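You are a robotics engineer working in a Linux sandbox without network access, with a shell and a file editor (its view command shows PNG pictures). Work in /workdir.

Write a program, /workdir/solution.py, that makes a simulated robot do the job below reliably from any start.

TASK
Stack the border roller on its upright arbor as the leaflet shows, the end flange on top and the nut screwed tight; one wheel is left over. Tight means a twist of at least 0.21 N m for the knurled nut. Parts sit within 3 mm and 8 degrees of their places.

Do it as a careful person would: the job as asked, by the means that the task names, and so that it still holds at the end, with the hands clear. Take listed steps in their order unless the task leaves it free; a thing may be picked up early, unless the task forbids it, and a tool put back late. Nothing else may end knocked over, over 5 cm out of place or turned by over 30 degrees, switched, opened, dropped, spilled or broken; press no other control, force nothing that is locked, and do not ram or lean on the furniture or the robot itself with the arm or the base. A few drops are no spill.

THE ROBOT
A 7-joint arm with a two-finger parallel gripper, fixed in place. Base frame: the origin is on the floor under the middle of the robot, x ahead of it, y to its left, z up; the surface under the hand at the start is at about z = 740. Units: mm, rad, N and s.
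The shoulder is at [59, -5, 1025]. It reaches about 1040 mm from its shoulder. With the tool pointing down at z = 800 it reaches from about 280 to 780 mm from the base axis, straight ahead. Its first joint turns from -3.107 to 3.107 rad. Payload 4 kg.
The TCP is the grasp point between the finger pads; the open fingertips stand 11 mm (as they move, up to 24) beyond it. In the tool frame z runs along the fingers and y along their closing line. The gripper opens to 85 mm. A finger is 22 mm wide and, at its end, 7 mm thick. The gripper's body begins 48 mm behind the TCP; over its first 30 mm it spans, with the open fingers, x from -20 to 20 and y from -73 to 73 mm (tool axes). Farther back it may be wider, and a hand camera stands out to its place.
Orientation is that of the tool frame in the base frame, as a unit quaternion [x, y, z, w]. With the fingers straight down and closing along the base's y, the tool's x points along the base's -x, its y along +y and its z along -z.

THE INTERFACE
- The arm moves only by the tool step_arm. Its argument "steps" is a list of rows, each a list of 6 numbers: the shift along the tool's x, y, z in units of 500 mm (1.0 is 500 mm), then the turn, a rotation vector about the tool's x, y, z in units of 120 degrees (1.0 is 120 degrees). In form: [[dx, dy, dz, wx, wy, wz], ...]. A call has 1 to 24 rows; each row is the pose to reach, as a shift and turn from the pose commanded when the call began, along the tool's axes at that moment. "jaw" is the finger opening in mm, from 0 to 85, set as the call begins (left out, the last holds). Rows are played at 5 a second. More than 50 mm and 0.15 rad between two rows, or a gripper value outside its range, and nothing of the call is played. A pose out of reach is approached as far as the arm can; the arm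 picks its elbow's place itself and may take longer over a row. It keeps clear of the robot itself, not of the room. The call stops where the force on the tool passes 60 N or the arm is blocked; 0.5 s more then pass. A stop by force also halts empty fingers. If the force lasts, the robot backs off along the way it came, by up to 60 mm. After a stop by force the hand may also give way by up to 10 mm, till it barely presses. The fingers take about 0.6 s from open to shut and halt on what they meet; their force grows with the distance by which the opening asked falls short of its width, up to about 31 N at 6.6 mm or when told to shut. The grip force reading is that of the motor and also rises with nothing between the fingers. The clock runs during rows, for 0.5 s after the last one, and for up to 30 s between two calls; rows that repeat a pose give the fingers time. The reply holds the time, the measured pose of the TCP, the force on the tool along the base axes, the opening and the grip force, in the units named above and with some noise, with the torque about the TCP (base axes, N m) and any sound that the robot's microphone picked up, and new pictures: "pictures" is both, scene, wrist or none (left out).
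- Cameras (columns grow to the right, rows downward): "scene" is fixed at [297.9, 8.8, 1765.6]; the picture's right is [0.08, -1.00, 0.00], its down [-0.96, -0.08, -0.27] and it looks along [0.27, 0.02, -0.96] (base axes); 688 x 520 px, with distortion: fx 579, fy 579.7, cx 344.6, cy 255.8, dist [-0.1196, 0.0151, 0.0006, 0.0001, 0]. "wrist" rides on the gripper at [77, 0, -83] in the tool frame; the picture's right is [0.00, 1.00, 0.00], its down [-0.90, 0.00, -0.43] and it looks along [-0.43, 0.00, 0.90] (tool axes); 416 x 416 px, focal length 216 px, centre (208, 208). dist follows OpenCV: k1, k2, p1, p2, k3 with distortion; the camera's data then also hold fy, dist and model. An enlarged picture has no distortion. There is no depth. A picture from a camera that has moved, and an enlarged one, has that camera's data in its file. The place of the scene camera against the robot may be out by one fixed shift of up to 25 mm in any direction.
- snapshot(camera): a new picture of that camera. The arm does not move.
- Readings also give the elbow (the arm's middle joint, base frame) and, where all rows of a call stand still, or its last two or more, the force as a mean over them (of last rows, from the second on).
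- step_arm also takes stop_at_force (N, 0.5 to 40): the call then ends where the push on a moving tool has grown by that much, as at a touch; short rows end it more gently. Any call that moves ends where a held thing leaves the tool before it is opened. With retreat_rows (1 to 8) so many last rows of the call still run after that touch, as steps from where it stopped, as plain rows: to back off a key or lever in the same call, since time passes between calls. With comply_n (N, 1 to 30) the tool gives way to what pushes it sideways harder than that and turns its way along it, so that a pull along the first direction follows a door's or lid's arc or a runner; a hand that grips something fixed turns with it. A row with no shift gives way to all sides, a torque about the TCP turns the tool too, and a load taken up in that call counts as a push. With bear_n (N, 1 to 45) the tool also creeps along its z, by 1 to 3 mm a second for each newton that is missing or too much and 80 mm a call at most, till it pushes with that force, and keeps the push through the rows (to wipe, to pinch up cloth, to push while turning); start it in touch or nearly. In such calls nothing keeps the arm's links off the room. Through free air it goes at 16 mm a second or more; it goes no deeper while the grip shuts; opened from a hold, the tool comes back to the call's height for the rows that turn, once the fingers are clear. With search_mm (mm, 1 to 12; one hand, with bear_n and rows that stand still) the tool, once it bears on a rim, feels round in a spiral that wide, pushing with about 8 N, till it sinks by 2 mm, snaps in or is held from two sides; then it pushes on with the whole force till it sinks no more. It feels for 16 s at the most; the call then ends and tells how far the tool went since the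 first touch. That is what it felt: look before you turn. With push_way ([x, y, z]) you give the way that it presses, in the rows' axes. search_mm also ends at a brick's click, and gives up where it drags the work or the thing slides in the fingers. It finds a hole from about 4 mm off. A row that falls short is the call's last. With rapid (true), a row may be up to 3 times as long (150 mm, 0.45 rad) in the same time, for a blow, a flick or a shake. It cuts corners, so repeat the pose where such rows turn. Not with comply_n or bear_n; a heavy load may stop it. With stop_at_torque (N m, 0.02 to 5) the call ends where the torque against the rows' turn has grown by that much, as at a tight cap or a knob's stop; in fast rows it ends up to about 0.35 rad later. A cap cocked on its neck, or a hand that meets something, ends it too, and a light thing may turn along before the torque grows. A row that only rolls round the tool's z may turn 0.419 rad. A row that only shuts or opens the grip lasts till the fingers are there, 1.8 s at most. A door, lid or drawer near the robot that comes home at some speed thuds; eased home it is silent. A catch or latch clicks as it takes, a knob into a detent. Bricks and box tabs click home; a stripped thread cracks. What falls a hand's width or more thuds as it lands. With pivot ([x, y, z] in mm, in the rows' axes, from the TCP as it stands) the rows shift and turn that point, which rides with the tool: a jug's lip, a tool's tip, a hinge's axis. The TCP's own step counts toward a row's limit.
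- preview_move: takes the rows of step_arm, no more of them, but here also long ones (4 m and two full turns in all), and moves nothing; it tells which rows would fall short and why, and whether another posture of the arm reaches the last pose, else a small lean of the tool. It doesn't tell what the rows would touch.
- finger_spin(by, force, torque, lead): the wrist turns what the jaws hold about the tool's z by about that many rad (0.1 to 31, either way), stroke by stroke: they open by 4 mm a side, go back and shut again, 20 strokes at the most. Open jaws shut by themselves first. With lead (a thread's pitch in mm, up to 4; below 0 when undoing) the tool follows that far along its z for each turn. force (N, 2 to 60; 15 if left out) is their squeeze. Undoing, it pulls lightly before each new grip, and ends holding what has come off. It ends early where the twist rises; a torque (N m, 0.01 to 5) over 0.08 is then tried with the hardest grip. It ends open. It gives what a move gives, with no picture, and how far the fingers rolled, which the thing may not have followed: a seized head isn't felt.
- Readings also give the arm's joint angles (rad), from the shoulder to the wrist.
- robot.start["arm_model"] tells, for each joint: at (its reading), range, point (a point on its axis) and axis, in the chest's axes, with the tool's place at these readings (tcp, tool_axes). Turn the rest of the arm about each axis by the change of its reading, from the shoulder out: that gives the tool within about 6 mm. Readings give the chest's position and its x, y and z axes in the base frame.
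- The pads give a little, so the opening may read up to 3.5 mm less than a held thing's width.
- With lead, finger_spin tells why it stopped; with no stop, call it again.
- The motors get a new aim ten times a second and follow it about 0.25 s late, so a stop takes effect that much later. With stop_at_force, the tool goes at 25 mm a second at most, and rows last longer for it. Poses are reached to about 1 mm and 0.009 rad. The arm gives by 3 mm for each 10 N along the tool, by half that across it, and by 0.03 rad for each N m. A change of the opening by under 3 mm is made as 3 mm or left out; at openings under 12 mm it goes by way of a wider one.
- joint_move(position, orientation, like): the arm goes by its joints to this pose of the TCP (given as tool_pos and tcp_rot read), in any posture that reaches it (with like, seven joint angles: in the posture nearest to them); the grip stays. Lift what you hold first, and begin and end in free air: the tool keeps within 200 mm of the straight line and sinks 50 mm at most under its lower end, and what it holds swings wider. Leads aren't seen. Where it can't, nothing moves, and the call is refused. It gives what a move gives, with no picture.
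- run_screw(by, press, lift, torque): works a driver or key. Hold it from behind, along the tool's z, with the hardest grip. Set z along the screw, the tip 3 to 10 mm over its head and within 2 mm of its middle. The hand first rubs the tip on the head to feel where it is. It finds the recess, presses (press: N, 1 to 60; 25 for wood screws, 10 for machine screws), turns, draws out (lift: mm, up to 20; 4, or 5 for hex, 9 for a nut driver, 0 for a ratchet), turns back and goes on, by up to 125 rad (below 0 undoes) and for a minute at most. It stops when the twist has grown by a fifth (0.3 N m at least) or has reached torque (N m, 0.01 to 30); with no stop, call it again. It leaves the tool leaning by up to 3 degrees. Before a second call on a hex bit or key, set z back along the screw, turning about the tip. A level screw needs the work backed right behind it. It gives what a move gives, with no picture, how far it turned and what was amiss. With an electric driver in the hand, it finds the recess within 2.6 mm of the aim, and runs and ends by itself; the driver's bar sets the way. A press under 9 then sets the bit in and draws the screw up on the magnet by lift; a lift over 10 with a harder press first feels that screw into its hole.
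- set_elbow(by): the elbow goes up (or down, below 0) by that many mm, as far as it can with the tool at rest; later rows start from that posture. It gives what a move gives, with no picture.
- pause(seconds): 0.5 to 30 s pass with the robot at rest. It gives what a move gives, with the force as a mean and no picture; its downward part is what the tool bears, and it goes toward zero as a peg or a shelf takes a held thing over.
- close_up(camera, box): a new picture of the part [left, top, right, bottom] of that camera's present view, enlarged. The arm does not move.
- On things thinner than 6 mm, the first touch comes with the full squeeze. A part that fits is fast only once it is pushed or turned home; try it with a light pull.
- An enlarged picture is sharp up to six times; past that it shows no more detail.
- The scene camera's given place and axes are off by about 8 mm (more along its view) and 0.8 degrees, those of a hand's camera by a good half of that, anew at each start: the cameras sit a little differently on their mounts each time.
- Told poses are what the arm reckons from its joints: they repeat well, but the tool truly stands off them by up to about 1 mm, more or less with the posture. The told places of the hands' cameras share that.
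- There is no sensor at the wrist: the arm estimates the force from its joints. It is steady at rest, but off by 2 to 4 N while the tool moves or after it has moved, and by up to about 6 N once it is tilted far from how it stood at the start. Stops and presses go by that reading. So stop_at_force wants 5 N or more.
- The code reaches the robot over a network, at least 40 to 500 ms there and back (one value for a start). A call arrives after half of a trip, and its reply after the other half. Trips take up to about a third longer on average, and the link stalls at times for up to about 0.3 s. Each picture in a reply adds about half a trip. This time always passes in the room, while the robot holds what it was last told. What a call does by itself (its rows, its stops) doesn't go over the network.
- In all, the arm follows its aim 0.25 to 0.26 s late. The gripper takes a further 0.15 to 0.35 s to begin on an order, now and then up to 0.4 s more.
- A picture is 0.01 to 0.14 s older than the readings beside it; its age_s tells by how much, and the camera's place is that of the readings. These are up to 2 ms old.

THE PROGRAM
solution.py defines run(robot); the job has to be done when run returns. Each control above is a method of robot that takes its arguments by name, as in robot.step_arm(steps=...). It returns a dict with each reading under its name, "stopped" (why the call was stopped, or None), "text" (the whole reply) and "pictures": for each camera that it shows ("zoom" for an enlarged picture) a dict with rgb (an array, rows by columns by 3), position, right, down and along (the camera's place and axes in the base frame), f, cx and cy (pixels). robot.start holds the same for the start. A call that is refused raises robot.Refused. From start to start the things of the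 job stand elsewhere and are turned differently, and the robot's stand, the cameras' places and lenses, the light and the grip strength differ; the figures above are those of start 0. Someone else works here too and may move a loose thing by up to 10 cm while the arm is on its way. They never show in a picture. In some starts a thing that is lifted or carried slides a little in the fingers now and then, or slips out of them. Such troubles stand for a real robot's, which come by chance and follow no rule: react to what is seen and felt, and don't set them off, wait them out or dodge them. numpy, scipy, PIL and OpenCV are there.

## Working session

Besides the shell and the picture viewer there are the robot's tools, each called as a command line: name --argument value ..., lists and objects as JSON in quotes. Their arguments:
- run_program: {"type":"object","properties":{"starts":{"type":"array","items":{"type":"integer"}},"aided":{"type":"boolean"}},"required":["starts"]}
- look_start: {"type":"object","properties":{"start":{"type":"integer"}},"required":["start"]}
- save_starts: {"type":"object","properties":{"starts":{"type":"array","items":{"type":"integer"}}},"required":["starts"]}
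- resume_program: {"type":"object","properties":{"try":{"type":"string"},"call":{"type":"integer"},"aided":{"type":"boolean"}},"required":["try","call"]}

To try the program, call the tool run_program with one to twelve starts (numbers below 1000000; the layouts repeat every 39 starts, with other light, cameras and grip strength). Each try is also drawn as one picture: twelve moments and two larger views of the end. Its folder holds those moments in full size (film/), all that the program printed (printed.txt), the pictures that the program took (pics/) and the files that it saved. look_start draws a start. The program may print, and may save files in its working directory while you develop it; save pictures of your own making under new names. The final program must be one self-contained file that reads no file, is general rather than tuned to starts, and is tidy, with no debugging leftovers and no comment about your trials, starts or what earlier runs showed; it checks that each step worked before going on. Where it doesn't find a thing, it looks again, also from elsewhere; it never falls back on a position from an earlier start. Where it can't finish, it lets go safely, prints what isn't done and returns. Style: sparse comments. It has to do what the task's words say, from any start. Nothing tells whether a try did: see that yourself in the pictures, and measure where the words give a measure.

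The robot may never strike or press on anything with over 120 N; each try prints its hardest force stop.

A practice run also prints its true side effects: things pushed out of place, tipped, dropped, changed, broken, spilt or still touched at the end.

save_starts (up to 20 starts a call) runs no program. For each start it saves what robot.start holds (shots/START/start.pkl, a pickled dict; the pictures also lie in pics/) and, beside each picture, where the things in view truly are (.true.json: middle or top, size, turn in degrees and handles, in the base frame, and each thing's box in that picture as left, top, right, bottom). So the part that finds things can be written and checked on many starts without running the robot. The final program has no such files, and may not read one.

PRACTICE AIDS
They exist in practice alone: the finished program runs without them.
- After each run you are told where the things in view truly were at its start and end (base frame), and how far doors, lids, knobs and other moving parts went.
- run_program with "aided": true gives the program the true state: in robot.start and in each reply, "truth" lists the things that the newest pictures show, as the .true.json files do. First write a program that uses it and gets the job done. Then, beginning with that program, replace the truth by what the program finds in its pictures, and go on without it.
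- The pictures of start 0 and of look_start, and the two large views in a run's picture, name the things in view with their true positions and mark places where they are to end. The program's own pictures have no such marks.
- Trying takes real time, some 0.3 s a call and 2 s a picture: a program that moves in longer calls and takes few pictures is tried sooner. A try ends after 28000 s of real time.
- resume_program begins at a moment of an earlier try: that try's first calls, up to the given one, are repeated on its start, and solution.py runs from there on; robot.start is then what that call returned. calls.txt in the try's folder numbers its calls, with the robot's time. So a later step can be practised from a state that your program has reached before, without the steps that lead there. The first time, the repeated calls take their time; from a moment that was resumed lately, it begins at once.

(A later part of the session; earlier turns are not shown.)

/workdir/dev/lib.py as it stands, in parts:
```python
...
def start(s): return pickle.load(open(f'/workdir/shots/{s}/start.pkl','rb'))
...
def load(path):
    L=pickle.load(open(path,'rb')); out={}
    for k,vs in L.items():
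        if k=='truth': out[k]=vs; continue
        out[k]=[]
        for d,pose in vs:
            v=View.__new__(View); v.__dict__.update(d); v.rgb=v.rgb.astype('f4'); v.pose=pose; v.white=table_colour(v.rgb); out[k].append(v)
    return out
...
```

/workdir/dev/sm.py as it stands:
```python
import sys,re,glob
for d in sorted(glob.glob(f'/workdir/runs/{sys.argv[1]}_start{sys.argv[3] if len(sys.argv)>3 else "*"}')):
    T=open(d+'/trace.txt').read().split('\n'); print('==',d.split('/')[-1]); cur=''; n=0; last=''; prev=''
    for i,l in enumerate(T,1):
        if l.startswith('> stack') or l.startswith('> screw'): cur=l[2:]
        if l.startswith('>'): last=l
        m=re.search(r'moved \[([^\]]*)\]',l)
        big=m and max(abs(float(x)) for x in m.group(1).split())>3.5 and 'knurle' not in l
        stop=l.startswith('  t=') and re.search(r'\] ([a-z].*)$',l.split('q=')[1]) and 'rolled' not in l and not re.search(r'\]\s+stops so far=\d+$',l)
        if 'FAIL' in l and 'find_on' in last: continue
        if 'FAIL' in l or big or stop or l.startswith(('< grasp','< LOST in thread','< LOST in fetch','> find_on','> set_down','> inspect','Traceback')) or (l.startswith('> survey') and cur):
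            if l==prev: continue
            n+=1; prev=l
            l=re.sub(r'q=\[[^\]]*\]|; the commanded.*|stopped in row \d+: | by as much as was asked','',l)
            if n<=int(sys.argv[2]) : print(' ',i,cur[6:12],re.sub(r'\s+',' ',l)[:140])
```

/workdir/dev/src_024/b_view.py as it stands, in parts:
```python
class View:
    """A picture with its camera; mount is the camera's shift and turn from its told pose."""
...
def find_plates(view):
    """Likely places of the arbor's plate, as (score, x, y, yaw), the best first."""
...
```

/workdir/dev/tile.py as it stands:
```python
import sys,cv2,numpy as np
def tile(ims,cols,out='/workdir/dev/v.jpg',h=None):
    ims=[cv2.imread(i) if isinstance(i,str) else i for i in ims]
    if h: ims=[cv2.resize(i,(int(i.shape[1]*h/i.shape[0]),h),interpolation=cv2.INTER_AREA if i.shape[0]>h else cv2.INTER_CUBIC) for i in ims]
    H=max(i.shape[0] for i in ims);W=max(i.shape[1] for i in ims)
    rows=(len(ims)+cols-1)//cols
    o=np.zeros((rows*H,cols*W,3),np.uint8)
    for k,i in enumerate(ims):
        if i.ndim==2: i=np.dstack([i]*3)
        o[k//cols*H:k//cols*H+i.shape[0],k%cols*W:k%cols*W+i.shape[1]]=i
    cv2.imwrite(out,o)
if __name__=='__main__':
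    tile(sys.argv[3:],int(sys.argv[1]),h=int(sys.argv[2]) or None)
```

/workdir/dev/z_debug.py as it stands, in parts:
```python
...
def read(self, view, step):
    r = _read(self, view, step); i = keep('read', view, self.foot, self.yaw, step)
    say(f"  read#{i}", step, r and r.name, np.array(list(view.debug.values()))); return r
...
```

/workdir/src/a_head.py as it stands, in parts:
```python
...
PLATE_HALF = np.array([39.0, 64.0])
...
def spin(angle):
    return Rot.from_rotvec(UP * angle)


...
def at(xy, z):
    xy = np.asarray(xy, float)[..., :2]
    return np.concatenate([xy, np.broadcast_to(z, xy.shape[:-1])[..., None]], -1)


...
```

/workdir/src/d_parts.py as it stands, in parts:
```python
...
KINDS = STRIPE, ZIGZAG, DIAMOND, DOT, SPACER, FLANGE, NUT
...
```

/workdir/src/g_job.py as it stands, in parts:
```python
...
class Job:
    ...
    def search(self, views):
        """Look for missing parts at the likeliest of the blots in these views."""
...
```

```bash
cd /workdir/dev && cat > lay.py <<'E'
from lib import *
KN={k.name:k for k in KINDS}; out=[]
for s in range(39):
    tr=sorted(glob.glob(f'/workdir/runs/0*_start{s}/trace.txt')); a=None
    for t in tr:
        m=re.search(r'arbor \[([^\]]*)\] (\S+)',open(t).read())
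        if m: a=np.array(m.group(1).split(),float),np.radians(float(m.group(2)))
    if a is None:
        p=find_plates(View(start(s)['pictures']['scene']))
        if not p: print(s,'no plate'); continue
        a=at(p[0][1:3],740),p[0][3]
    for t in json.load(open(f'/workdir/shots/{s}/pics/000_scene.true.json'))['things']:
        if t['name'] in KN:
            l=spin(-a[1]).apply(np.array(t['centre'])-a[0])[:2]; g=np.linalg.norm(np.maximum(np.abs(l)-PLATE_HALF,0))-KN[t['name']].radius
            out.append((round(g),s,t['name'][:6],*l.round().astype(int).tolist(),round(np.linalg.norm(a[0][:2]))))
out.sort(); print(len(out)); print(out[:25]); print(sorted({o[-1] for o in out}))
E
python lay.py; sed -n 255,290p ../runs/025_start20/trace.txt | cut -c1-150; grep -n -A14 "thread zigzag" ../runs/025_start29/trace.txt | cut -c1-150 | grep -v fit
```

```text
357
[(-5, 36, 'stripe', -58, -77, 650), (1, 27, 'end fl', 64, -43, 700), (6, 24, 'stripe', 67, 84, 702), (15, 0, 'stripe', -82, -62, 599), (21, 24, 'stripe', -76, -96, 702), (21, 26, 'knurle', -76, 13, 600), (21, 36, 'knurle', 60, -94, 650), (22, 6, 'stripe', 48, 113, 701), (23, 9, 'knurle', 53, -100, 652), (23, 29, 'diamon', -89, 72, 653), (23, 31, 'diamon', -88, 78, 647), (23, 32, 'stripe', 8, 115, 655), (24, 15, 'end fl', 80, -89, 668), (24, 34, 'end fl', 87, -42, 667), (25, 5, 'stripe', 61, 112, 602), (25, 28, 'knurle', 80, -31, 602), (25, 31, 'stripe', 92, -9, 647), (26, 19, 'diamon', -46, 117, 600), (27, 33, 'end fl', -86, -84, 621), (28, 6, 'diamon', -60, 116, 701), (28, 23, 'stripe', -65, -113, 650), (28, 28, 'stripe', 44, 120, 602), (29, 38, 'stripe', 8, -121, 592), (30, 0, 'stripe', 30, 122, 599), (30, 14, 'end fl', 93, 14, 607)]
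[592, 599, 600, 601, 602, 603, 607, 612, 617, 621, 633, 647, 650, 651, 652, 653, 654, 655, 656, 658, 666, 667, 668, 700, 701, 702]
  fit#63 OK spacer [ 115.83 -713.95  752.  ] yaw 8.3 tilt 0.5 moved [-0.06 -0.06 -0.  ] [1. 1. 1.]
  t=295.4 [ 114.2 -705.6  765. ] w=42.0 F=[0.7 1.  0.5] q=[-1.61  1.   -0.08  1.75  0.22 -0.47 -0.02] 
  t=296.5 [ 114.3 -705.1  810.4] w=42.0 F=[-0.2  1.1  0.2] q=[-1.62  0.9  -0.1   1.76  0.24 -0.39 -0.04] 
> thread spacer wheel 117.0
> bring_near
  t=298.8 [ 232.7 -635.5  810.3] w=42.0 F=[-0.5  1.6 -0.8] q=[-1.23  0.84  0.05  1.95 -0.12 -0.52  0.01] 
  fit#64 OK spacer [ 234.31 -643.89  796.12] yaw 8.6 tilt 2.1 moved [ 0.03 -0.03 -1.18] [1.   0.94 1.  ]
  t=302.2 [ 232.5 -635.3 1052.5] w=42.0 F=[-0.1  1.  -1.2] q=[-1.06  0.38  0.28  1.75 -0.15  0.15  0.04] 
  swing to [-1.44  0.45 -0.18  1.83 -1.3   0.37  1.68] 54
  t=309.4 [ 347.1 -560.1 1000.5] w=42.0 F=[-0.8  2.2 -1.8] q=[-1.44  0.45 -0.18  1.83 -1.28  0.37  1.66] 
> line_up 194.3 1.0
  fit#65 OK spacer [ 354.13 -564.96  986.34] yaw 45.5 tilt 2.5 moved [0.53 0.47 0.1 ] [0.89 0.94 1.  ]
  t=312.1 [ 345.7 -561.2  960. ] w=42.0 F=[ 0.4  1.6 -0.4] q=[-1.5   0.54 -0.25  1.85 -1.46  0.34  1.85] 
  fit#66 OK spacer [ 353.3  -565.36  945.77] yaw 44.7 tilt 0.9 moved [ 0.35  0.23 -0.03] [0.78 0.98 1.  ]
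  t=314.5 [ 346.2 -561.1  933.1] w=42.0 F=[-0.5  2.5 -0.5] q=[-1.51  0.59 -0.27  1.88 -1.67  0.32  2.09] 
  t=317.0 [ 346.1 -561.8  921.1] w=42.0 F=[-2.1  2.2  1.2] q=[-1.5   0.61 -0.26  1.89 -1.76  0.33  2.19] 
  t=318.4 [ 346.  -561.8  919.2] w=41.6 F=[-2.4  0.3 -0.3] q=[-1.49  0.62 -0.24  1.89 -1.78  0.35  2.22] stopped in row 3: the force on the tool chang
  fit#67 OK spacer [ 353.13 -566.47  905.19] yaw -13.0 tilt 0.9 moved [-0.57 -0.48  0.17] [0.33 1.   1.  ]
  t=319.7 [ 346.1 -562.   919.3] w=41.6 F=[-1.1 -0.1 -1.9] q=[-1.5   0.62 -0.25  1.89 -1.74  0.34  2.17] 
  t=321.3 [ 346.  -561.6  917.3] w=42.0 F=[-1.7  0.2 -0.6] q=[-1.49  0.62 -0.23  1.89 -1.78  0.36  2.22] stopped in row 4: the force on the tool chang
  fit#68 OK spacer [ 353.41 -566.3   902.18] yaw -4.6 tilt 0.9 moved [ 0.28 -0.05 -1.11] [0.17 1.   1.  ]
  t=322.6 [ 346.1 -561.8  917.4] w=42.0 F=[-0.5 -2.7 -3.1] q=[-1.49  0.62 -0.24  1.89 -1.74  0.35  2.18] 
  t=324.3 [ 346.1 -561.8  914.6] w=42.0 F=[-0.9 -0.3 -1.5] q=[-1.48  0.62 -0.22  1.89 -1.79  0.37  2.23] stopped in row 5: the force on the tool chang
  fit#69 OK spacer [ 353.21 -566.05  900.12] yaw -8.5 tilt 0.9 moved [-0.28  0.4   0.67] [0.33 1.   1.  ]
  t=325.6 [ 346.2 -561.9  914.7] w=42.0 F=[-0.2 -0.4 -3.5] q=[-1.48  0.62 -0.23  1.89 -1.75  0.36  2.19] 
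  t=327.5 [ 346.3 -561.7  892.3] w=42.0 F=[-1.7  2.2  3.3] q=[-1.44  0.66 -0.16  1.91 -1.92  0.4   2.36] 
  t=329.6 [ 346.3 -561.6  887.6] w=42.0 F=[-3.6  2.3  8.6] q=[-1.42  0.67 -0.14  1.92 -1.98  0.43  2.41] 
  fit#70 OK spacer [ 353.19 -565.95  874.21] yaw -0.0 tilt 0.7 moved [-0.18  0.04  1.06] [0.12 0.98 1.  ]
  t=331.0 [ 346.4 -561.7  887.4] w=42.0 F=[-1.5 -1.1 -5.3] q=[-1.44  0.67 -0.17  1.91 -1.94  0.39  2.38] 
  t=331.9 [ 346.4 -561.7  887.5] w=42.0 F=[-0.8 -1.2 -2.6] q=[-1.44  0.67 -0.17  1.91 -1.95  0.4   2.39] 
  t=333.6 [ 346.3 -561.6  887.3] w=42.0 F=[-1.9  0.8  4.3] q=[-1.43  0.67 -0.16  1.92 -1.97  0.41  2.41] 
  fit#71 OK spacer [ 352.91 -565.79  874.32] yaw -2.9 tilt 0.6 moved [-0.23  0.11  0.45] [0.38 0.95 1.  ]
  t=334.9 [ 346.4 -561.7  887.3] w=42.0 F=[-0.8 -1.3 -4.3] q=[-1.44  0.67 -0.17  1.91 -1.93  0.4   2.37] 
  t=335.9 [ 346.4 -561.7  887.3] w=42.0 F=[-0.7 -1.4 -2.4] q=[-1.43  0.67 -0.16  1.91 -1.95  0.4   2.39] 
  t=337.7 [ 346.3 -561.6  887.1] w=42.0 F=[-2.5  1.1  5.3] q=[-1.42  0.67 -0.15  1.92 -1.97  0.42  2.41] 
  fit#72 OK spacer [ 352.89 -565.81  873.87] yaw 12.3 tilt 0.7 moved [-0.04  0.03 -0.27] [0.44 0.9  1.  ]
124:> thread zigzag wheel 53.0
125-> bring_near
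126-  t=140.5 [340.  606.5 808.7] w=56.0 F=[-3.2  2.7 -1.1] q=[ 1.17  0.91 -0.26  1.81  2.13  0.7  -2.5 ] 
128-  t=143.7 [ 340.1  607.  1052. ] w=56.0 F=[-1.8  1.4 -0.5] q=[ 1.1   0.48 -0.35  1.61  1.23  0.66 -1.49] 
129-  swing to [ 0.6   0.32 -0.35  1.93 -0.09  0.04  0.22] 60
130-  swing to [ 0.85  0.4  -0.35  1.77  0.56  0.35 -0.62] 31
131-  t=147.6 [ 344.3  541.4 1004.5] w=56.0 F=[-1.5  1.4 -0.1] q=[ 0.85  0.4  -0.34  1.78  0.56  0.34 -0.62] 
132-  swing to [ 0.6   0.32 -0.35  1.93 -0.09  0.04  0.22] 30
133-  t=150.7 [ 420.4  488.6 1036.4] w=55.6 F=[-0.7  3.5 -0.7] q=[ 0.58  0.33 -0.38  1.92  0.13  0.05  0.  ] 
134-  t=151.7 [420.3 488.2 996.7] w=55.6 F=[-0.7  1.  -0.5] q=[ 0.64  0.38 -0.3   1.99  0.13 -0.08  0.01] 
135-> line_up 194.3 1.0
137-  t=154.0 [419.8 488.5 957.6] w=55.6 F=[-2.9  0.9 -0.3] q=[ 0.83  0.44 -0.1   2.05  0.02 -0.22  0.02] 
--
299:> thread zigzag wheel 129.0
300-> bring_near
301-  t=312.0 [451.6 318.1 807.6] w=55.6 F=[-3.1 -0.5 -2.2] q=[ 1.01  1.01 -0.21  1.48 -2.16 -1.35  0.56] 
303-  t=315.1 [452.4 317.5 971.7] w=55.6 F=[-3.7 -2.  -0.9] q=[ 0.99  0.75 -0.25  1.4  -2.23 -1.57  0.82] 
304-  swing to [ 0.8   0.37 -0.13  2.    0.14 -0.1  -0.08] 116
305-  swing to [ 1.12  0.35  0.06  2.03 -1.37 -0.33  1.03] 59
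306-  swing to [ 1.14  0.5  -0.13  1.82 -1.95 -1.    1.02] 30
307-  swing to [ 1.1   0.62 -0.17  1.63 -2.11 -1.29  0.93] 16
308-  t=317.1 [445.3 354.9 976.8] w=55.6 F=[-4.1  1.   1. ] q=[ 1.09  0.62 -0.2   1.63 -2.1  -1.3   0.92] 
309-  swing to [ 1.14  0.5  -0.13  1.82 -1.95 -1.    1.02] 15
310-  t=318.7 [439.5 389.6 982.6] w=55.6 F=[-2.2  0.7 -0.7] q=[ 1.12  0.5  -0.15  1.82 -1.94 -1.01  1.02] 
311-  swing to [ 1.12  0.35  0.06  2.03 -1.37 -0.33  1.03] 30
312-  swing to [ 1.12  0.4  -0.07  1.98 -1.69 -0.65  1.09] 16
313-  t=320.5 [432.4 427.4 988. ] w=55.6 F=[-3.7 -0.5 -1.5] q=[ 1.1   0.4  -0.09  1.98 -1.69 -0.65  1.09] 
```

```bash
cd /workdir/dev && sed -n 290,312p ../runs/025_start20/trace.txt | cut -c1-150; sed -n 232,241p ../runs/025_start20/trace.txt | cut -c1-150; python lg.py 025_start20 66 67 70 72
```

```text
  fit#72 OK spacer [ 352.89 -565.81  873.87] yaw 12.3 tilt 0.7 moved [-0.04  0.03 -0.27] [0.44 0.9  1.  ]
  t=339.1 [ 346.4 -561.6  887. ] w=42.0 F=[ 0.  -1.3 -4.4] q=[-1.43  0.67 -0.16  1.91 -1.93  0.4   2.37] 
> free_hand
> let_go
  t=340.8 [ 346.4 -561.6  886.6] w=58.4 F=[-0.9  2.4 -1.3] q=[-1.43  0.67 -0.16  1.91 -1.93  0.4   2.37] 
  fit#73 OK spacer [ 353.22 -566.01  869.12] yaw -89.9 tilt 0.0 moved [-0.1  -0.44  0.48] [0.14 1.   1.  ]
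  t=342.7 [ 346.4 -561.2  976.6] w=58.4 F=[-0.4  2.4 -1.8] q=[-1.39  0.49 -0.1   1.83 -1.38  0.41  1.72] 
> stack zigzag wheel
> fetch zigzag wheel
> grasp grip cost 0.31 az -22 tilt 50 zigzag [ 547.66 -552.94  762.  ] yaw -10.0 tilt 0.0 None
  t=344.3 [ 346.3 -561.7  976.5] w=72.4 F=[-0.2  2.2 -1.8] q=[-1.39  0.49 -0.1   1.83 -1.38  0.41  1.72] 
  t=345.6 [ 346.5 -561.1 1018.9] w=72.4 F=[-0.2  2.5 -2.1] q=[-1.32  0.42 -0.01  1.78 -1.18  0.48  1.48] 
  swing to [-1.27  0.73 -0.36  1.46 -0.82  0.39  1.37] 19
  t=347.9 [ 541.3 -550.6  972.7] w=72.4 F=[-0.1  3.6  0.4] q=[-1.27  0.73 -0.38  1.46 -0.77  0.38  1.33] 
  t=349.2 [ 541.4 -550.5  893.4] w=72.4 F=[-0.5  3.4  0.7] q=[-1.38  0.9  -0.57  1.52 -0.8   0.18  1.52] 
> glance
  find#74 [('zig', 0.98, 547, -552)]
  t=351.5 [ 540.9 -548.7  802.7] w=72.4 F=[ 1.3  3.8 -0.8] q=[-1.48  1.15 -0.77  1.54 -0.7  -0.04  1.65] 
  fit#75 OK zigzag [ 547.07 -550.92  762.  ] yaw -11.8 tilt 0.4 moved [-0.24  1.1   0.  ] [1. 1. 1.]
  t=354.4 [ 540.3 -548.7  763. ] w=72.4 F=[-1.   3.7 -1.4] q=[-1.5   1.26 -0.82  1.52 -0.63 -0.1   1.67] 
  fit#76 OK zigzag [ 547.27 -551.05  762.  ] yaw -11.8 tilt 0.9 moved [ 0.19 -0.14 -0.  ] [1. 1. 1.]
  t=356.6 [ 540.3 -548.5  763.3] w=55.6 F=[-0.8  3.9 -1. ] q=[-1.5   1.26 -0.82  1.52 -0.63 -0.1   1.67] 
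  t=357.9 [ 540.2 -548.   808.1] w=55.6 F=[ 0.2  2.6 -1.4] q=[-1.47  1.14 -0.76  1.54 -0.68 -0.03  1.61] 
  t=269.2 [ 347.3 -561.4  930.4] w=55.6 F=[-0.9  2.3 -0.9] q=[-1.89  0.78 -0.87  1.87 -0.29 -0.02  1.05] 
  t=271.8 [ 347.5 -561.5  916.7] w=55.6 F=[-1.5  1.5 -1.7] q=[-1.89  0.81 -0.87  1.88 -0.28 -0.05  1.06] 
  t=275.1 [ 347.4 -561.3  853.9] w=55.6 F=[-0.4  2.8 -1.3] q=[-1.89  0.98 -0.88  1.91 -0.28 -0.2   1.18] 
  t=276.6 [ 347.4 -561.6  849.8] w=55.6 F=[-0.5  3.2  1.3] q=[-1.89  0.99 -0.88  1.91 -0.27 -0.21  1.18] 
  fit#59 OK diamon [ 353.54 -565.45  856.84] yaw -15.7 tilt 0.5 moved [0.8  0.76 0.22] [0.33 0.98 1.  ]
> free_hand
> let_go
  t=278.5 [ 347.3 -561.5  848.8] w=72.4 F=[-0.2  3.6 -0.3] q=[-1.89  1.   -0.88  1.91 -0.27 -0.21  1.18] 
  fit#60 OK diamon [ 353.34 -565.4   856.2 ] yaw -87.1 tilt 0.1 moved [ 0.16  0.15 -0.31] [0.67 1.   1.  ]
  t=280.6 [ 347.4 -561.7  974.4] w=72.4 F=[-0.6  2.7 -0.6] q=[-1.89  0.67 -0.84  1.83 -0.37  0.1   1.05] 
```

View /workdir/dev/v.jpg

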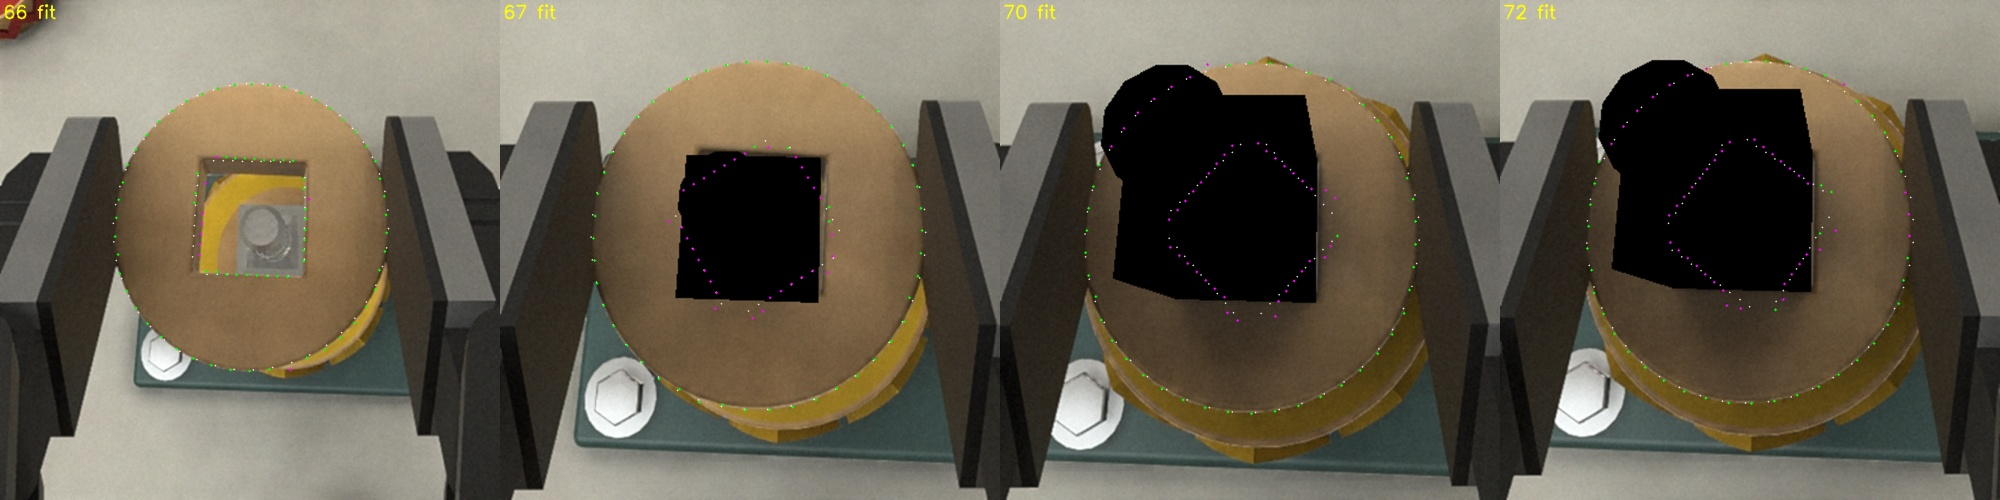

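run_program --starts '[30,31,32,33,34,35,36,37,38]'

```text
start 30: the program ran to its end; ended at 669 s after 312 calls; force stops 0; side effects: none; picture: runs/026_start30/film.png
truly, at the start (base frame, mm): stripe wheel middle [386.0, 67.0, 746.0], turned 154.0 degrees; zigzag wheel middle [665.0, 321.0, 751.0], turned -132.0 degrees; spacer wheel middle [711.0, -183.0, 746.0], turned -113.0 degrees; diamond wheel middle [457.0, 176.0, 755.0], turned -118.0 degrees; spacer wheel middle [394.0, 365.0, 746.0], turned 107.0 degrees; zigzag wheel middle [543.0, -187.0, 751.0], turned 41.0 degrees; stripe wheel middle [551.0, 241.0, 746.0], turned 110.0 degrees; end flange middle [729.0, 178.0, 745.0], turned -140.0 degrees; knurled nut middle [502.0, 67.0, 747.0], turned 108.0 degrees
truly, at the end (base frame, mm): stripe wheel middle [600.0, 100.0, 786.0], turned 90.0 degrees; zigzag wheel middle [600.0, 100.0, 804.0], turned 180.0 degrees; diamond wheel middle [600.0, 100.0, 842.0], turned -90.0 degrees; zigzag wheel middle [600.0, 100.0, 879.0], turned 88.0 degrees; stripe wheel middle [600.0, 100.0, 897.0], turned 88.0 degrees; end flange middle [600.0, 99.0, 908.0], turned -116.0 degrees; knurled nut middle [600.0, 100.0, 920.0], turned 106.0 degrees; dot wheel middle [560.0, 325.0, 751.0], turned -85.0 degrees; leaflet middle [916.0, 54.0, 873.0], turned -99.0 degrees

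start 31: the program ran to its end; ended at 915 s after 397 calls; force stops 0; side effects: none; picture: runs/026_start31/film.png
truly, at the start (base frame, mm): stripe wheel middle [707.0, 191.0, 746.0], turned 133.0 degrees; zigzag wheel middle [646.0, 424.0, 751.0], turned 142.0 degrees; spacer wheel middle [624.0, -116.0, 746.0], turned -13.0 degrees; diamond wheel middle [527.0, 278.0, 755.0], turned -38.0 degrees; spacer wheel middle [530.0, 528.0, 746.0], turned 157.0 degrees; zigzag wheel middle [432.0, 72.0, 751.0], turned 70.0 degrees; stripe wheel middle [684.0, 314.0, 746.0], turned 6.0 degrees; end flange middle [597.0, -11.0, 745.0], turned -77.0 degrees; knurled nut middle [515.0, 145.0, 747.0], turned -131.0 degrees
truly, at the end (base frame, mm): stripe wheel middle [600.0, 200.0, 896.0], turned 88.0 degrees; zigzag wheel middle [600.0, 200.0, 804.0], turned -179.0 degrees; diamond wheel middle [600.0, 200.0, 842.0], turned -1.0 degrees; zigzag wheel middle [600.0, 200.0, 879.0], turned -2.0 degrees; stripe wheel middle [600.0, 200.0, 786.0], turned 1.0 degrees; end flange middle [600.0, 200.0, 908.0], turned -110.0 degrees; knurled nut middle [600.0, 200.0, 920.0], turned -171.0 degrees; dot wheel middle [560.0, 425.0, 751.0], turned -85.0 degrees; leaflet middle [916.0, 135.0, 873.0], turned -100.0 degrees

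start 32: the program ran to its end; ended at 693 s after 315 calls; force stops 0; side effects: none; picture: runs/026_start32/film.png
truly, at the start (base frame, mm): stripe wheel middle [513.0, -36.0, 746.0], turned 139.0 degrees; zigzag wheel middle [742.0, 288.0, 751.0], turned -127.0 degrees; spacer wheel middle [635.0, -242.0, 746.0], turned -139.0 degrees; diamond wheel middle [540.0, 86.0, 755.0], turned 61.0 degrees; spacer wheel middle [651.0, 385.0, 746.0], turned -77.0 degrees; zigzag wheel middle [600.0, -135.0, 751.0], turned 89.0 degrees; stripe wheel middle [661.0, 175.0, 746.0], turned -43.0 degrees; end flange middle [790.0, -126.0, 745.0], turned -175.0 degrees; knurled nut middle [668.0, -354.0, 747.0], turned 97.0 degrees
truly, at the end (base frame, mm): stripe wheel middle [650.0, 50.0, 896.0], turned 87.0 degrees; zigzag wheel middle [650.0, 50.0, 804.0], turned 179.0 degrees; diamond wheel middle [650.0, 50.0, 842.0], turned -1.0 degrees; zigzag wheel middle [650.0, 50.0, 879.0], turned 88.0 degrees; stripe wheel middle [650.0, 50.0, 786.0], turned -90.0 degrees; end flange middle [650.0, 50.0, 908.0], turned -166.0 degrees; knurled nut middle [650.0, 50.0, 920.0], turned 71.0 degrees; dot wheel middle [610.0, 275.0, 751.0], turned -85.0 degrees; leaflet middle [945.0, 153.0, 873.0], turned -75.0 degrees

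start 33: the program ran to its end; ended at 1072 s after 556 calls; force stops 0; side effects: none; picture: runs/026_start33/film.png
truly, at the start (base frame, mm): stripe wheel middle [556.0, -371.0, 746.0], turned -167.0 degrees; zigzag wheel middle [722.0, 15.0, 751.0], turned -106.0 degrees; spacer wheel middle [564.0, -480.0, 746.0], turned -168.0 degrees; diamond wheel middle [477.0, -151.0, 755.0], turned -58.0 degrees; spacer wheel middle [485.0, 71.0, 746.0], turned -7.0 degrees; zigzag wheel middle [398.0, -353.0, 751.0], turned -155.0 degrees; stripe wheel middle [713.0, -81.0, 746.0], turned -136.0 degrees; end flange middle [504.0, -276.0, 745.0], turned -88.0 degrees; knurled nut middle [731.0, -163.0, 747.0], turned 28.0 degrees
truly, at the end (base frame, mm): stripe wheel middle [600.0, -200.0, 786.0], turned 180.0 degrees; zigzag wheel middle [600.0, -200.0, 804.0], turned -89.0 degrees; diamond wheel middle [600.0, -200.0, 842.0], turned -90.0 degrees; zigzag wheel middle [600.0, -200.0, 879.0], turned 179.0 degrees; stripe wheel middle [600.0, -200.0, 897.0], turned -92.0 degrees; end flange middle [600.0, -200.0, 908.0], turned -31.0 degrees; knurled nut middle [600.0, -200.0, 920.0], turned -123.0 degrees; dot wheel middle [560.0, 25.0, 751.0], turned -85.0 degrees; leaflet middle [909.0, -265.0, 873.0], turned -98.0 degrees

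start 34: the program ran to its end; ended at 1134 s after 482 calls; force stops 0; side effects: none; picture: runs/026_start34/film.png
truly, at the start (base frame, mm): stripe wheel middle [498.0, 273.0, 746.0], turned -26.0 degrees; zigzag wheel middle [349.0, 640.0, 751.0], turned -2.0 degrees; spacer wheel middle [692.0, 350.0, 746.0], turned -88.0 degrees; diamond wheel middle [353.0, 316.0, 755.0], turned 83.0 degrees; spacer wheel middle [246.0, 621.0, 746.0], turned 103.0 degrees; zigzag wheel middle [668.0, 217.0, 751.0], turned -94.0 degrees; stripe wheel middle [437.0, 564.0, 746.0], turned -140.0 degrees; end flange middle [604.0, 459.0, 745.0], turned 117.0 degrees; knurled nut middle [592.0, 75.0, 747.0], turned -16.0 degrees
truly, at the end (base frame, mm): stripe wheel middle [495.0, 424.0, 896.0], turned -47.0 degrees; zigzag wheel middle [495.0, 425.0, 879.0], turned 45.0 degrees; diamond wheel middle [495.0, 424.0, 842.0], turned 135.0 degrees; zigzag wheel middle [495.0, 424.0, 804.0], turned -44.0 degrees; stripe wheel middle [495.0, 424.0, 786.0], turned -135.0 degrees; end flange middle [495.0, 424.0, 908.0], turned 112.0 degrees; knurled nut middle [495.0, 424.0, 920.0], turned -21.0 degrees; leaflet middle [766.0, 557.0, 873.0], turned -35.0 degrees; dot wheel middle [307.0, 555.0, 751.0], turned -40.0 degrees

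start 35: the program ran to its end; ended at 647 s after 297 calls; force stops 0; side effects: none; picture: runs/026_start35/film.png
truly, at the start (base frame, mm): stripe wheel middle [503.0, -3.0, 746.0], turned 36.0 degrees; zigzag wheel middle [772.0, 274.0, 751.0], turned -148.0 degrees; spacer wheel middle [730.0, -283.0, 746.0], turned 60.0 degrees; diamond wheel middle [465.0, 123.0, 755.0], turned -101.0 degrees; spacer wheel middle [689.0, 251.0, 746.0], turned -109.0 degrees; zigzag wheel middle [603.0, -265.0, 751.0], turned 83.0 degrees; stripe wheel middle [665.0, 139.0, 746.0], turned -140.0 degrees; end flange middle [768.0, 29.0, 745.0], turned 37.0 degrees; knurled nut middle [542.0, 119.0, 747.0], turned -179.0 degrees
truly, at the end (base frame, mm): stripe wheel middle [650.0, 0.0, 896.0], turned 88.0 degrees; zigzag wheel middle [650.0, 0.0, 804.0], turned 180.0 degrees; spacer wheel middle [650.0, 0.0, 821.0], turned 90.0 degrees; diamond wheel middle [650.0, 0.0, 842.0], turned 179.0 degrees; spacer wheel middle [650.0, 0.0, 862.0], turned 179.0 degrees; zigzag wheel middle [650.0, 0.0, 879.0], turned 89.0 degrees; stripe wheel middle [650.0, 0.0, 786.0], turned -179.0 degrees; end flange middle [651.0, 0.0, 908.0], turned 94.0 degrees; knurled nut middle [650.0, 0.0, 920.0], turned 102.0 degrees; dot wheel middle [610.0, 225.0, 751.0], turned -85.0 degrees; leaflet middle [966.0, -88.0, 873.0], turned -90.0 degrees

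start 36: the program ran to its end; ended at 848 s after 438 calls; force stops 0; side effects: none; picture: runs/026_start36/film.png
truly, at the start (base frame, mm): stripe wheel middle [592.0, -92.0, 746.0], turned 6.0 degrees; zigzag wheel middle [740.0, 246.0, 751.0], turned -82.0 degrees; spacer wheel middle [582.0, -212.0, 746.0], turned -119.0 degrees; diamond wheel middle [527.0, 160.0, 755.0], turned 92.0 degrees; spacer wheel middle [512.0, 300.0, 746.0], turned 65.0 degrees; zigzag wheel middle [561.0, -310.0, 751.0], turned 37.0 degrees; stripe wheel middle [735.0, 123.0, 746.0], turned -48.0 degrees; end flange middle [691.0, -344.0, 745.0], turned -13.0 degrees; knurled nut middle [710.0, -109.0, 747.0], turned -136.0 degrees
truly, at the end (base frame, mm): stripe wheel middle [650.0, 0.0, 896.0], turned -1.0 degrees; zigzag wheel middle [650.0, 0.0, 804.0], turned -91.0 degrees; diamond wheel middle [650.0, 0.0, 842.0], turned 89.0 degrees; zigzag wheel middle [650.0, 0.0, 879.0], turned 88.0 degrees; stripe wheel middle [650.0, 0.0, 786.0], turned -91.0 degrees; end flange middle [650.0, 0.0, 908.0], turned 14.0 degrees; knurled nut middle [650.0, 0.0, 920.0], turned -51.0 degrees; dot wheel middle [610.0, 225.0, 751.0], turned -85.0 degrees; leaflet middle [945.0, -99.0, 873.0], turned -87.0 degrees

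start 37: the program ran to its end; ended at 811 s after 377 calls; force stops 0; side effects: none; picture: runs/026_start37/film.png
truly, at the start (base frame, mm): stripe wheel middle [480.0, -155.0, 746.0], turned -135.0 degrees; zigzag wheel middle [662.0, 177.0, 751.0], turned -99.0 degrees; spacer wheel middle [631.0, -259.0, 746.0], turned 165.0 degrees; diamond wheel middle [469.0, 0.0, 755.0], turned -72.0 degrees; spacer wheel middle [533.0, 274.0, 746.0], turned -48.0 degrees; zigzag wheel middle [483.0, -302.0, 751.0], turned 144.0 degrees; stripe wheel middle [711.0, 20.0, 746.0], turned 122.0 degrees; end flange middle [729.0, -209.0, 745.0], turned -156.0 degrees; knurled nut middle [569.0, -248.0, 747.0], turned 70.0 degrees
truly, at the end (base frame, mm): stripe wheel middle [600.0, -50.0, 786.0], turned -180.0 degrees; zigzag wheel middle [600.0, -50.0, 804.0], turned -90.0 degrees; diamond wheel middle [600.0, -50.0, 842.0], turned 1.0 degrees; zigzag wheel middle [600.0, -50.0, 879.0], turned 89.0 degrees; stripe wheel middle [600.0, -50.0, 896.0], turned 179.0 degrees; end flange middle [600.0, -50.0, 908.0], turned -141.0 degrees; knurled nut middle [600.0, -50.0, 920.0], turned 53.0 degrees; dot wheel middle [560.0, 175.0, 751.0], turned -85.0 degrees; leaflet middle [904.0, 8.0, 873.0], turned -86.0 degrees

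start 38: the program ran to its end; ended at 802 s after 332 calls; force stops 0; side effects: none; picture: runs/026_start38/film.png
truly, at the start (base frame, mm): stripe wheel middle [598.0, -71.0, 746.0], turned -179.0 degrees; zigzag wheel middle [633.0, 365.0, 751.0], turned 74.0 degrees; spacer wheel middle [583.0, -264.0, 746.0], turned -30.0 degrees; diamond wheel middle [477.0, 140.0, 755.0], turned -92.0 degrees; spacer wheel middle [423.0, 290.0, 746.0], turned 39.0 degrees; zigzag wheel middle [585.0, -175.0, 751.0], turned -6.0 degrees; stripe wheel middle [703.0, 37.0, 746.0], turned -8.0 degrees; end flange middle [454.0, -4.0, 745.0], turned -156.0 degrees; knurled nut middle [671.0, -138.0, 747.0], turned -29.0 degrees
truly, at the end (base frame, mm): stripe wheel middle [600.0, 50.0, 786.0], turned 90.0 degrees; zigzag wheel middle [600.0, 50.0, 804.0], turned 0.0 degrees; diamond wheel middle [600.0, 50.0, 842.0], turned 180.0 degrees; zigzag wheel middle [600.0, 50.0, 879.0], turned -1.0 degrees; stripe wheel middle [600.0, 50.0, 897.0], turned -2.0 degrees; end flange middle [600.0, 50.0, 908.0], turned -102.0 degrees; knurled nut middle [600.0, 50.0, 920.0], turned -66.0 degrees; leaflet middle [877.0, 123.0, 873.0], turned -99.0 degrees; dot wheel middle [560.0, 275.0, 751.0], turned -85.0 degrees
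```

```bash
cd /workdir/dev && cat ../runs/026_start*/printed.txt | head; python sm.py 026 14 | cut -c1-125
```

```text
== 026_start30
  256 spacer  t=288.5 [592.2 99.4 914.6] w=41.7 F=[ 2.1 -3. 0.6] the force on the tool changed
  259 spacer  t=290.8 [592.5 99.1 915.2] w=41.7 F=[ 4.1 -1.2 1.3] the force on the tool changed
  262 spacer  t=293.3 [592.2 99.3 912.6] w=41.7 F=[ 3. -1.7 -0.3] the force on the tool changed
  427 knurle  t=450.9 [602.2 100.5 955.5] w=31.6 F=[ 1.8 -0.9 0.5] the force on the tool changed
  429 knurle  t=454.1 [601.1 100. 947.7] w=31.6 F=[-0.2 -1.8 1.4] it sank and bears again, or is held from two sides
== 026_start31
  256 spacer  t=329.0 [591.9 200. 911.3] w=41.8 F=[-2. -2. -2.2] the force on the tool changed
  312 stripe < grasp False
  313 stripe > survey
  333 stripe > inspect 
  373 stripe > set_down
  452 end fl  t=554.0 [592. 60.1 809.1] w=33.1 F=[-0.5 -2.7 -0.7] the held thing left the tool
  454 end fl < LOST in thread
  459 end fl > survey
  480 end fl > inspect 
  573 knurle  t=693.0 [598.9 199.3 956.2] w=31.3 F=[-1. -0.8 2.4] the force on the tool changed
  575 knurle  t=697.3 [597.8 199.4 948.1] w=31.3 F=[-0.1 -0.1 1.7] it sank and bears again, or is held from two sides
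== 026_start32
  405 knurle > set_down
== 026_start33
  225 diamon  t=241.7 [ 471.6 -156.9 951.7] w=0.0 F=[-0.3 -1.7 1.8] the held thing left the tool
  226 diamon < LOST in thread
  231 diamon > survey
  254 diamon > inspect 
  304 diamon  fit#75 OK diamon [ 598.58 -202.07 1000.62] yaw -1.7 tilt 1.0 moved [-0.38 0.01 -4.29] [0.94 1. 1. ]
  306 diamon  fit#76 OK diamon [ 599.46 -201.12 959.89] yaw -0.1 tilt 0.9 moved [ 0.01 0.21 -4.68] [0.97 1. 1. ]
  461 end fl  t=475.2 [ 495.8 -279.4 1012.7] w=36.8 F=[-0.7 -0.8 1.5] the held thing left the tool
  462 end fl < LOST in thread
  467 end fl > survey
  508 end fl > inspect 
  579 knurle > set_down
  584 knurle  t=610.4 [ 495.2 -378.8 768.9] w=31.2 F=[-0.4 -1.1 0.6] the force on the tool changed
  600 knurle  t=623.7 [ 498.7 -380.1 812.7] w=0.0 F=[ 1.1 -0.6 -0.9] the held thing left the tool
  602 knurle < LOST in fetch
== 026_start34
  142 zigzag  fit#41 OK zigzag [494.85 425.73 990.28] yaw 47.2 tilt 1.7 moved [ 1.18 0.3 -6.88] [0.97 1. 1. ]
  190 spacer  t=260.1 [489.4 415.6 910.9] w=41.6 F=[0.2 1.6 2.3] the force on the tool changed
  193 spacer  t=263.4 [489.5 415.5 911.8] w=41.6 F=[0.2 1.6 2.7] the force on the tool changed
  314 zigzag  t=412.5 [ 442.5 490.1 1011.8] w=16.8 F=[1. 2.1 1.6] the held thing left the tool
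  318 zigzag < LOST in thread
  323 zigzag > find_on_arbor zigzag wheel
  348 zigzag > survey
  366 zigzag > inspect 
  437 zigzag  fit#102 OK zigzag [495.05 426.98 990.88] yaw 49.1 tilt 0.5 moved [ 0.94 1.32 -5.15] [0.94 1. 1. ]
  502 end fl  t=640.7 [603.9 451.6 809.1] w=33.2 F=[-0.1 -0.1 2.8] the held thing left the tool
  504 end fl < LOST in fetch
  509 end fl > survey
  527 end fl > inspect 
  560 end fl  t=716.8 [597.9 451.7 809. ] w=36.4 F=[-0.2 -0.9 1.2] the held thing left the tool
== 026_start35
  178 spacer  t=199.7 [639.8 -3.3 912.1] w=41.5 F=[ 0.4 -1.4 -1.5] the force on the tool changed
  181 spacer  t=202.1 [639.6 -3.6 912. ] w=41.5 F=[-0.6 -0.3 0.6] the force on the tool changed
== 026_start36
  99 stripe  t=115.2 [644. 1.4 881.2] w=56.0 F=[ 1.8 -0.7 -2.1] the force on the tool changed
  102 stripe  t=118.7 [644. 1.2 844. ] w=56.0 F=[ 2.9 -1. -1.1] the force on the tool changed
  136 zigzag  fit#42 OK zigzag [649.48 -0.12 993.05] yaw 1.1 tilt 0.8 moved [-1.16 -0.78 -3.69] [0.94 1. 1. ]
  138 zigzag  fit#43 OK zigzag [650.02 1.09 949.55] yaw 1.4 tilt 2.1 moved [-0.11 0.6 -6.41] [0.89 1. 1. ]
  165 spacer  t=180.5 [509.3 291.7 809.8] w=0.0 F=[-2. 0. -0.5] the held thing left the tool
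  167 spacer < LOST in fetch
  172 spacer > survey
  196 spacer > inspect 
  441 knurle  t=448.4 [ 710.2 -108.7 812.6] w=0.0 F=[ 0. 0.2 -1.3] the held thing left the tool
  443 knurle < LOST in fetch
  448 knurle > survey
  466 knurle > inspect 
  505 knurle  fit#132 FAIL knurle [ 690.71 -137.18 760.14] yaw -28.0 tilt 88.9 moved [-1.59 -2.51 4.82] [0.29 0.79 1. ]
  508 knurle < grasp False
== 026_start37
  441 knurle  fit#93 FAIL knurle [ 565.51 -255.06 755. ] yaw 0.0 tilt 0.0 moved [-3.56 -5.61 0. ] [0. 0.02 0. ]
  444 knurle < grasp False
  445 knurle > survey
  462 knurle > inspect 
  488 knurle  t=517.6 [ 482.4 -257.8 812.9] w=0.0 F=[-0.1 -0.2 -0.8] the held thing left the tool
  490 knurle < LOST in fetch
  495 knurle > survey
  513 knurle > inspect 
== 026_start38
  225 diamon  fit#56 FAIL diamon [473.39 138.06 812.01] yaw -3.0 tilt 23.2 moved [-3.97 -2.52 -3.38] [0.53 0.49 0.5 ]
  226 diamon  fit#57 OK diamon [478.56 140.35 793.79] yaw 0.0 tilt 0.9 moved [ 1.21 -0.23 -21.6 ] [1. 1. 1.]
  352 stripe > set_down
```

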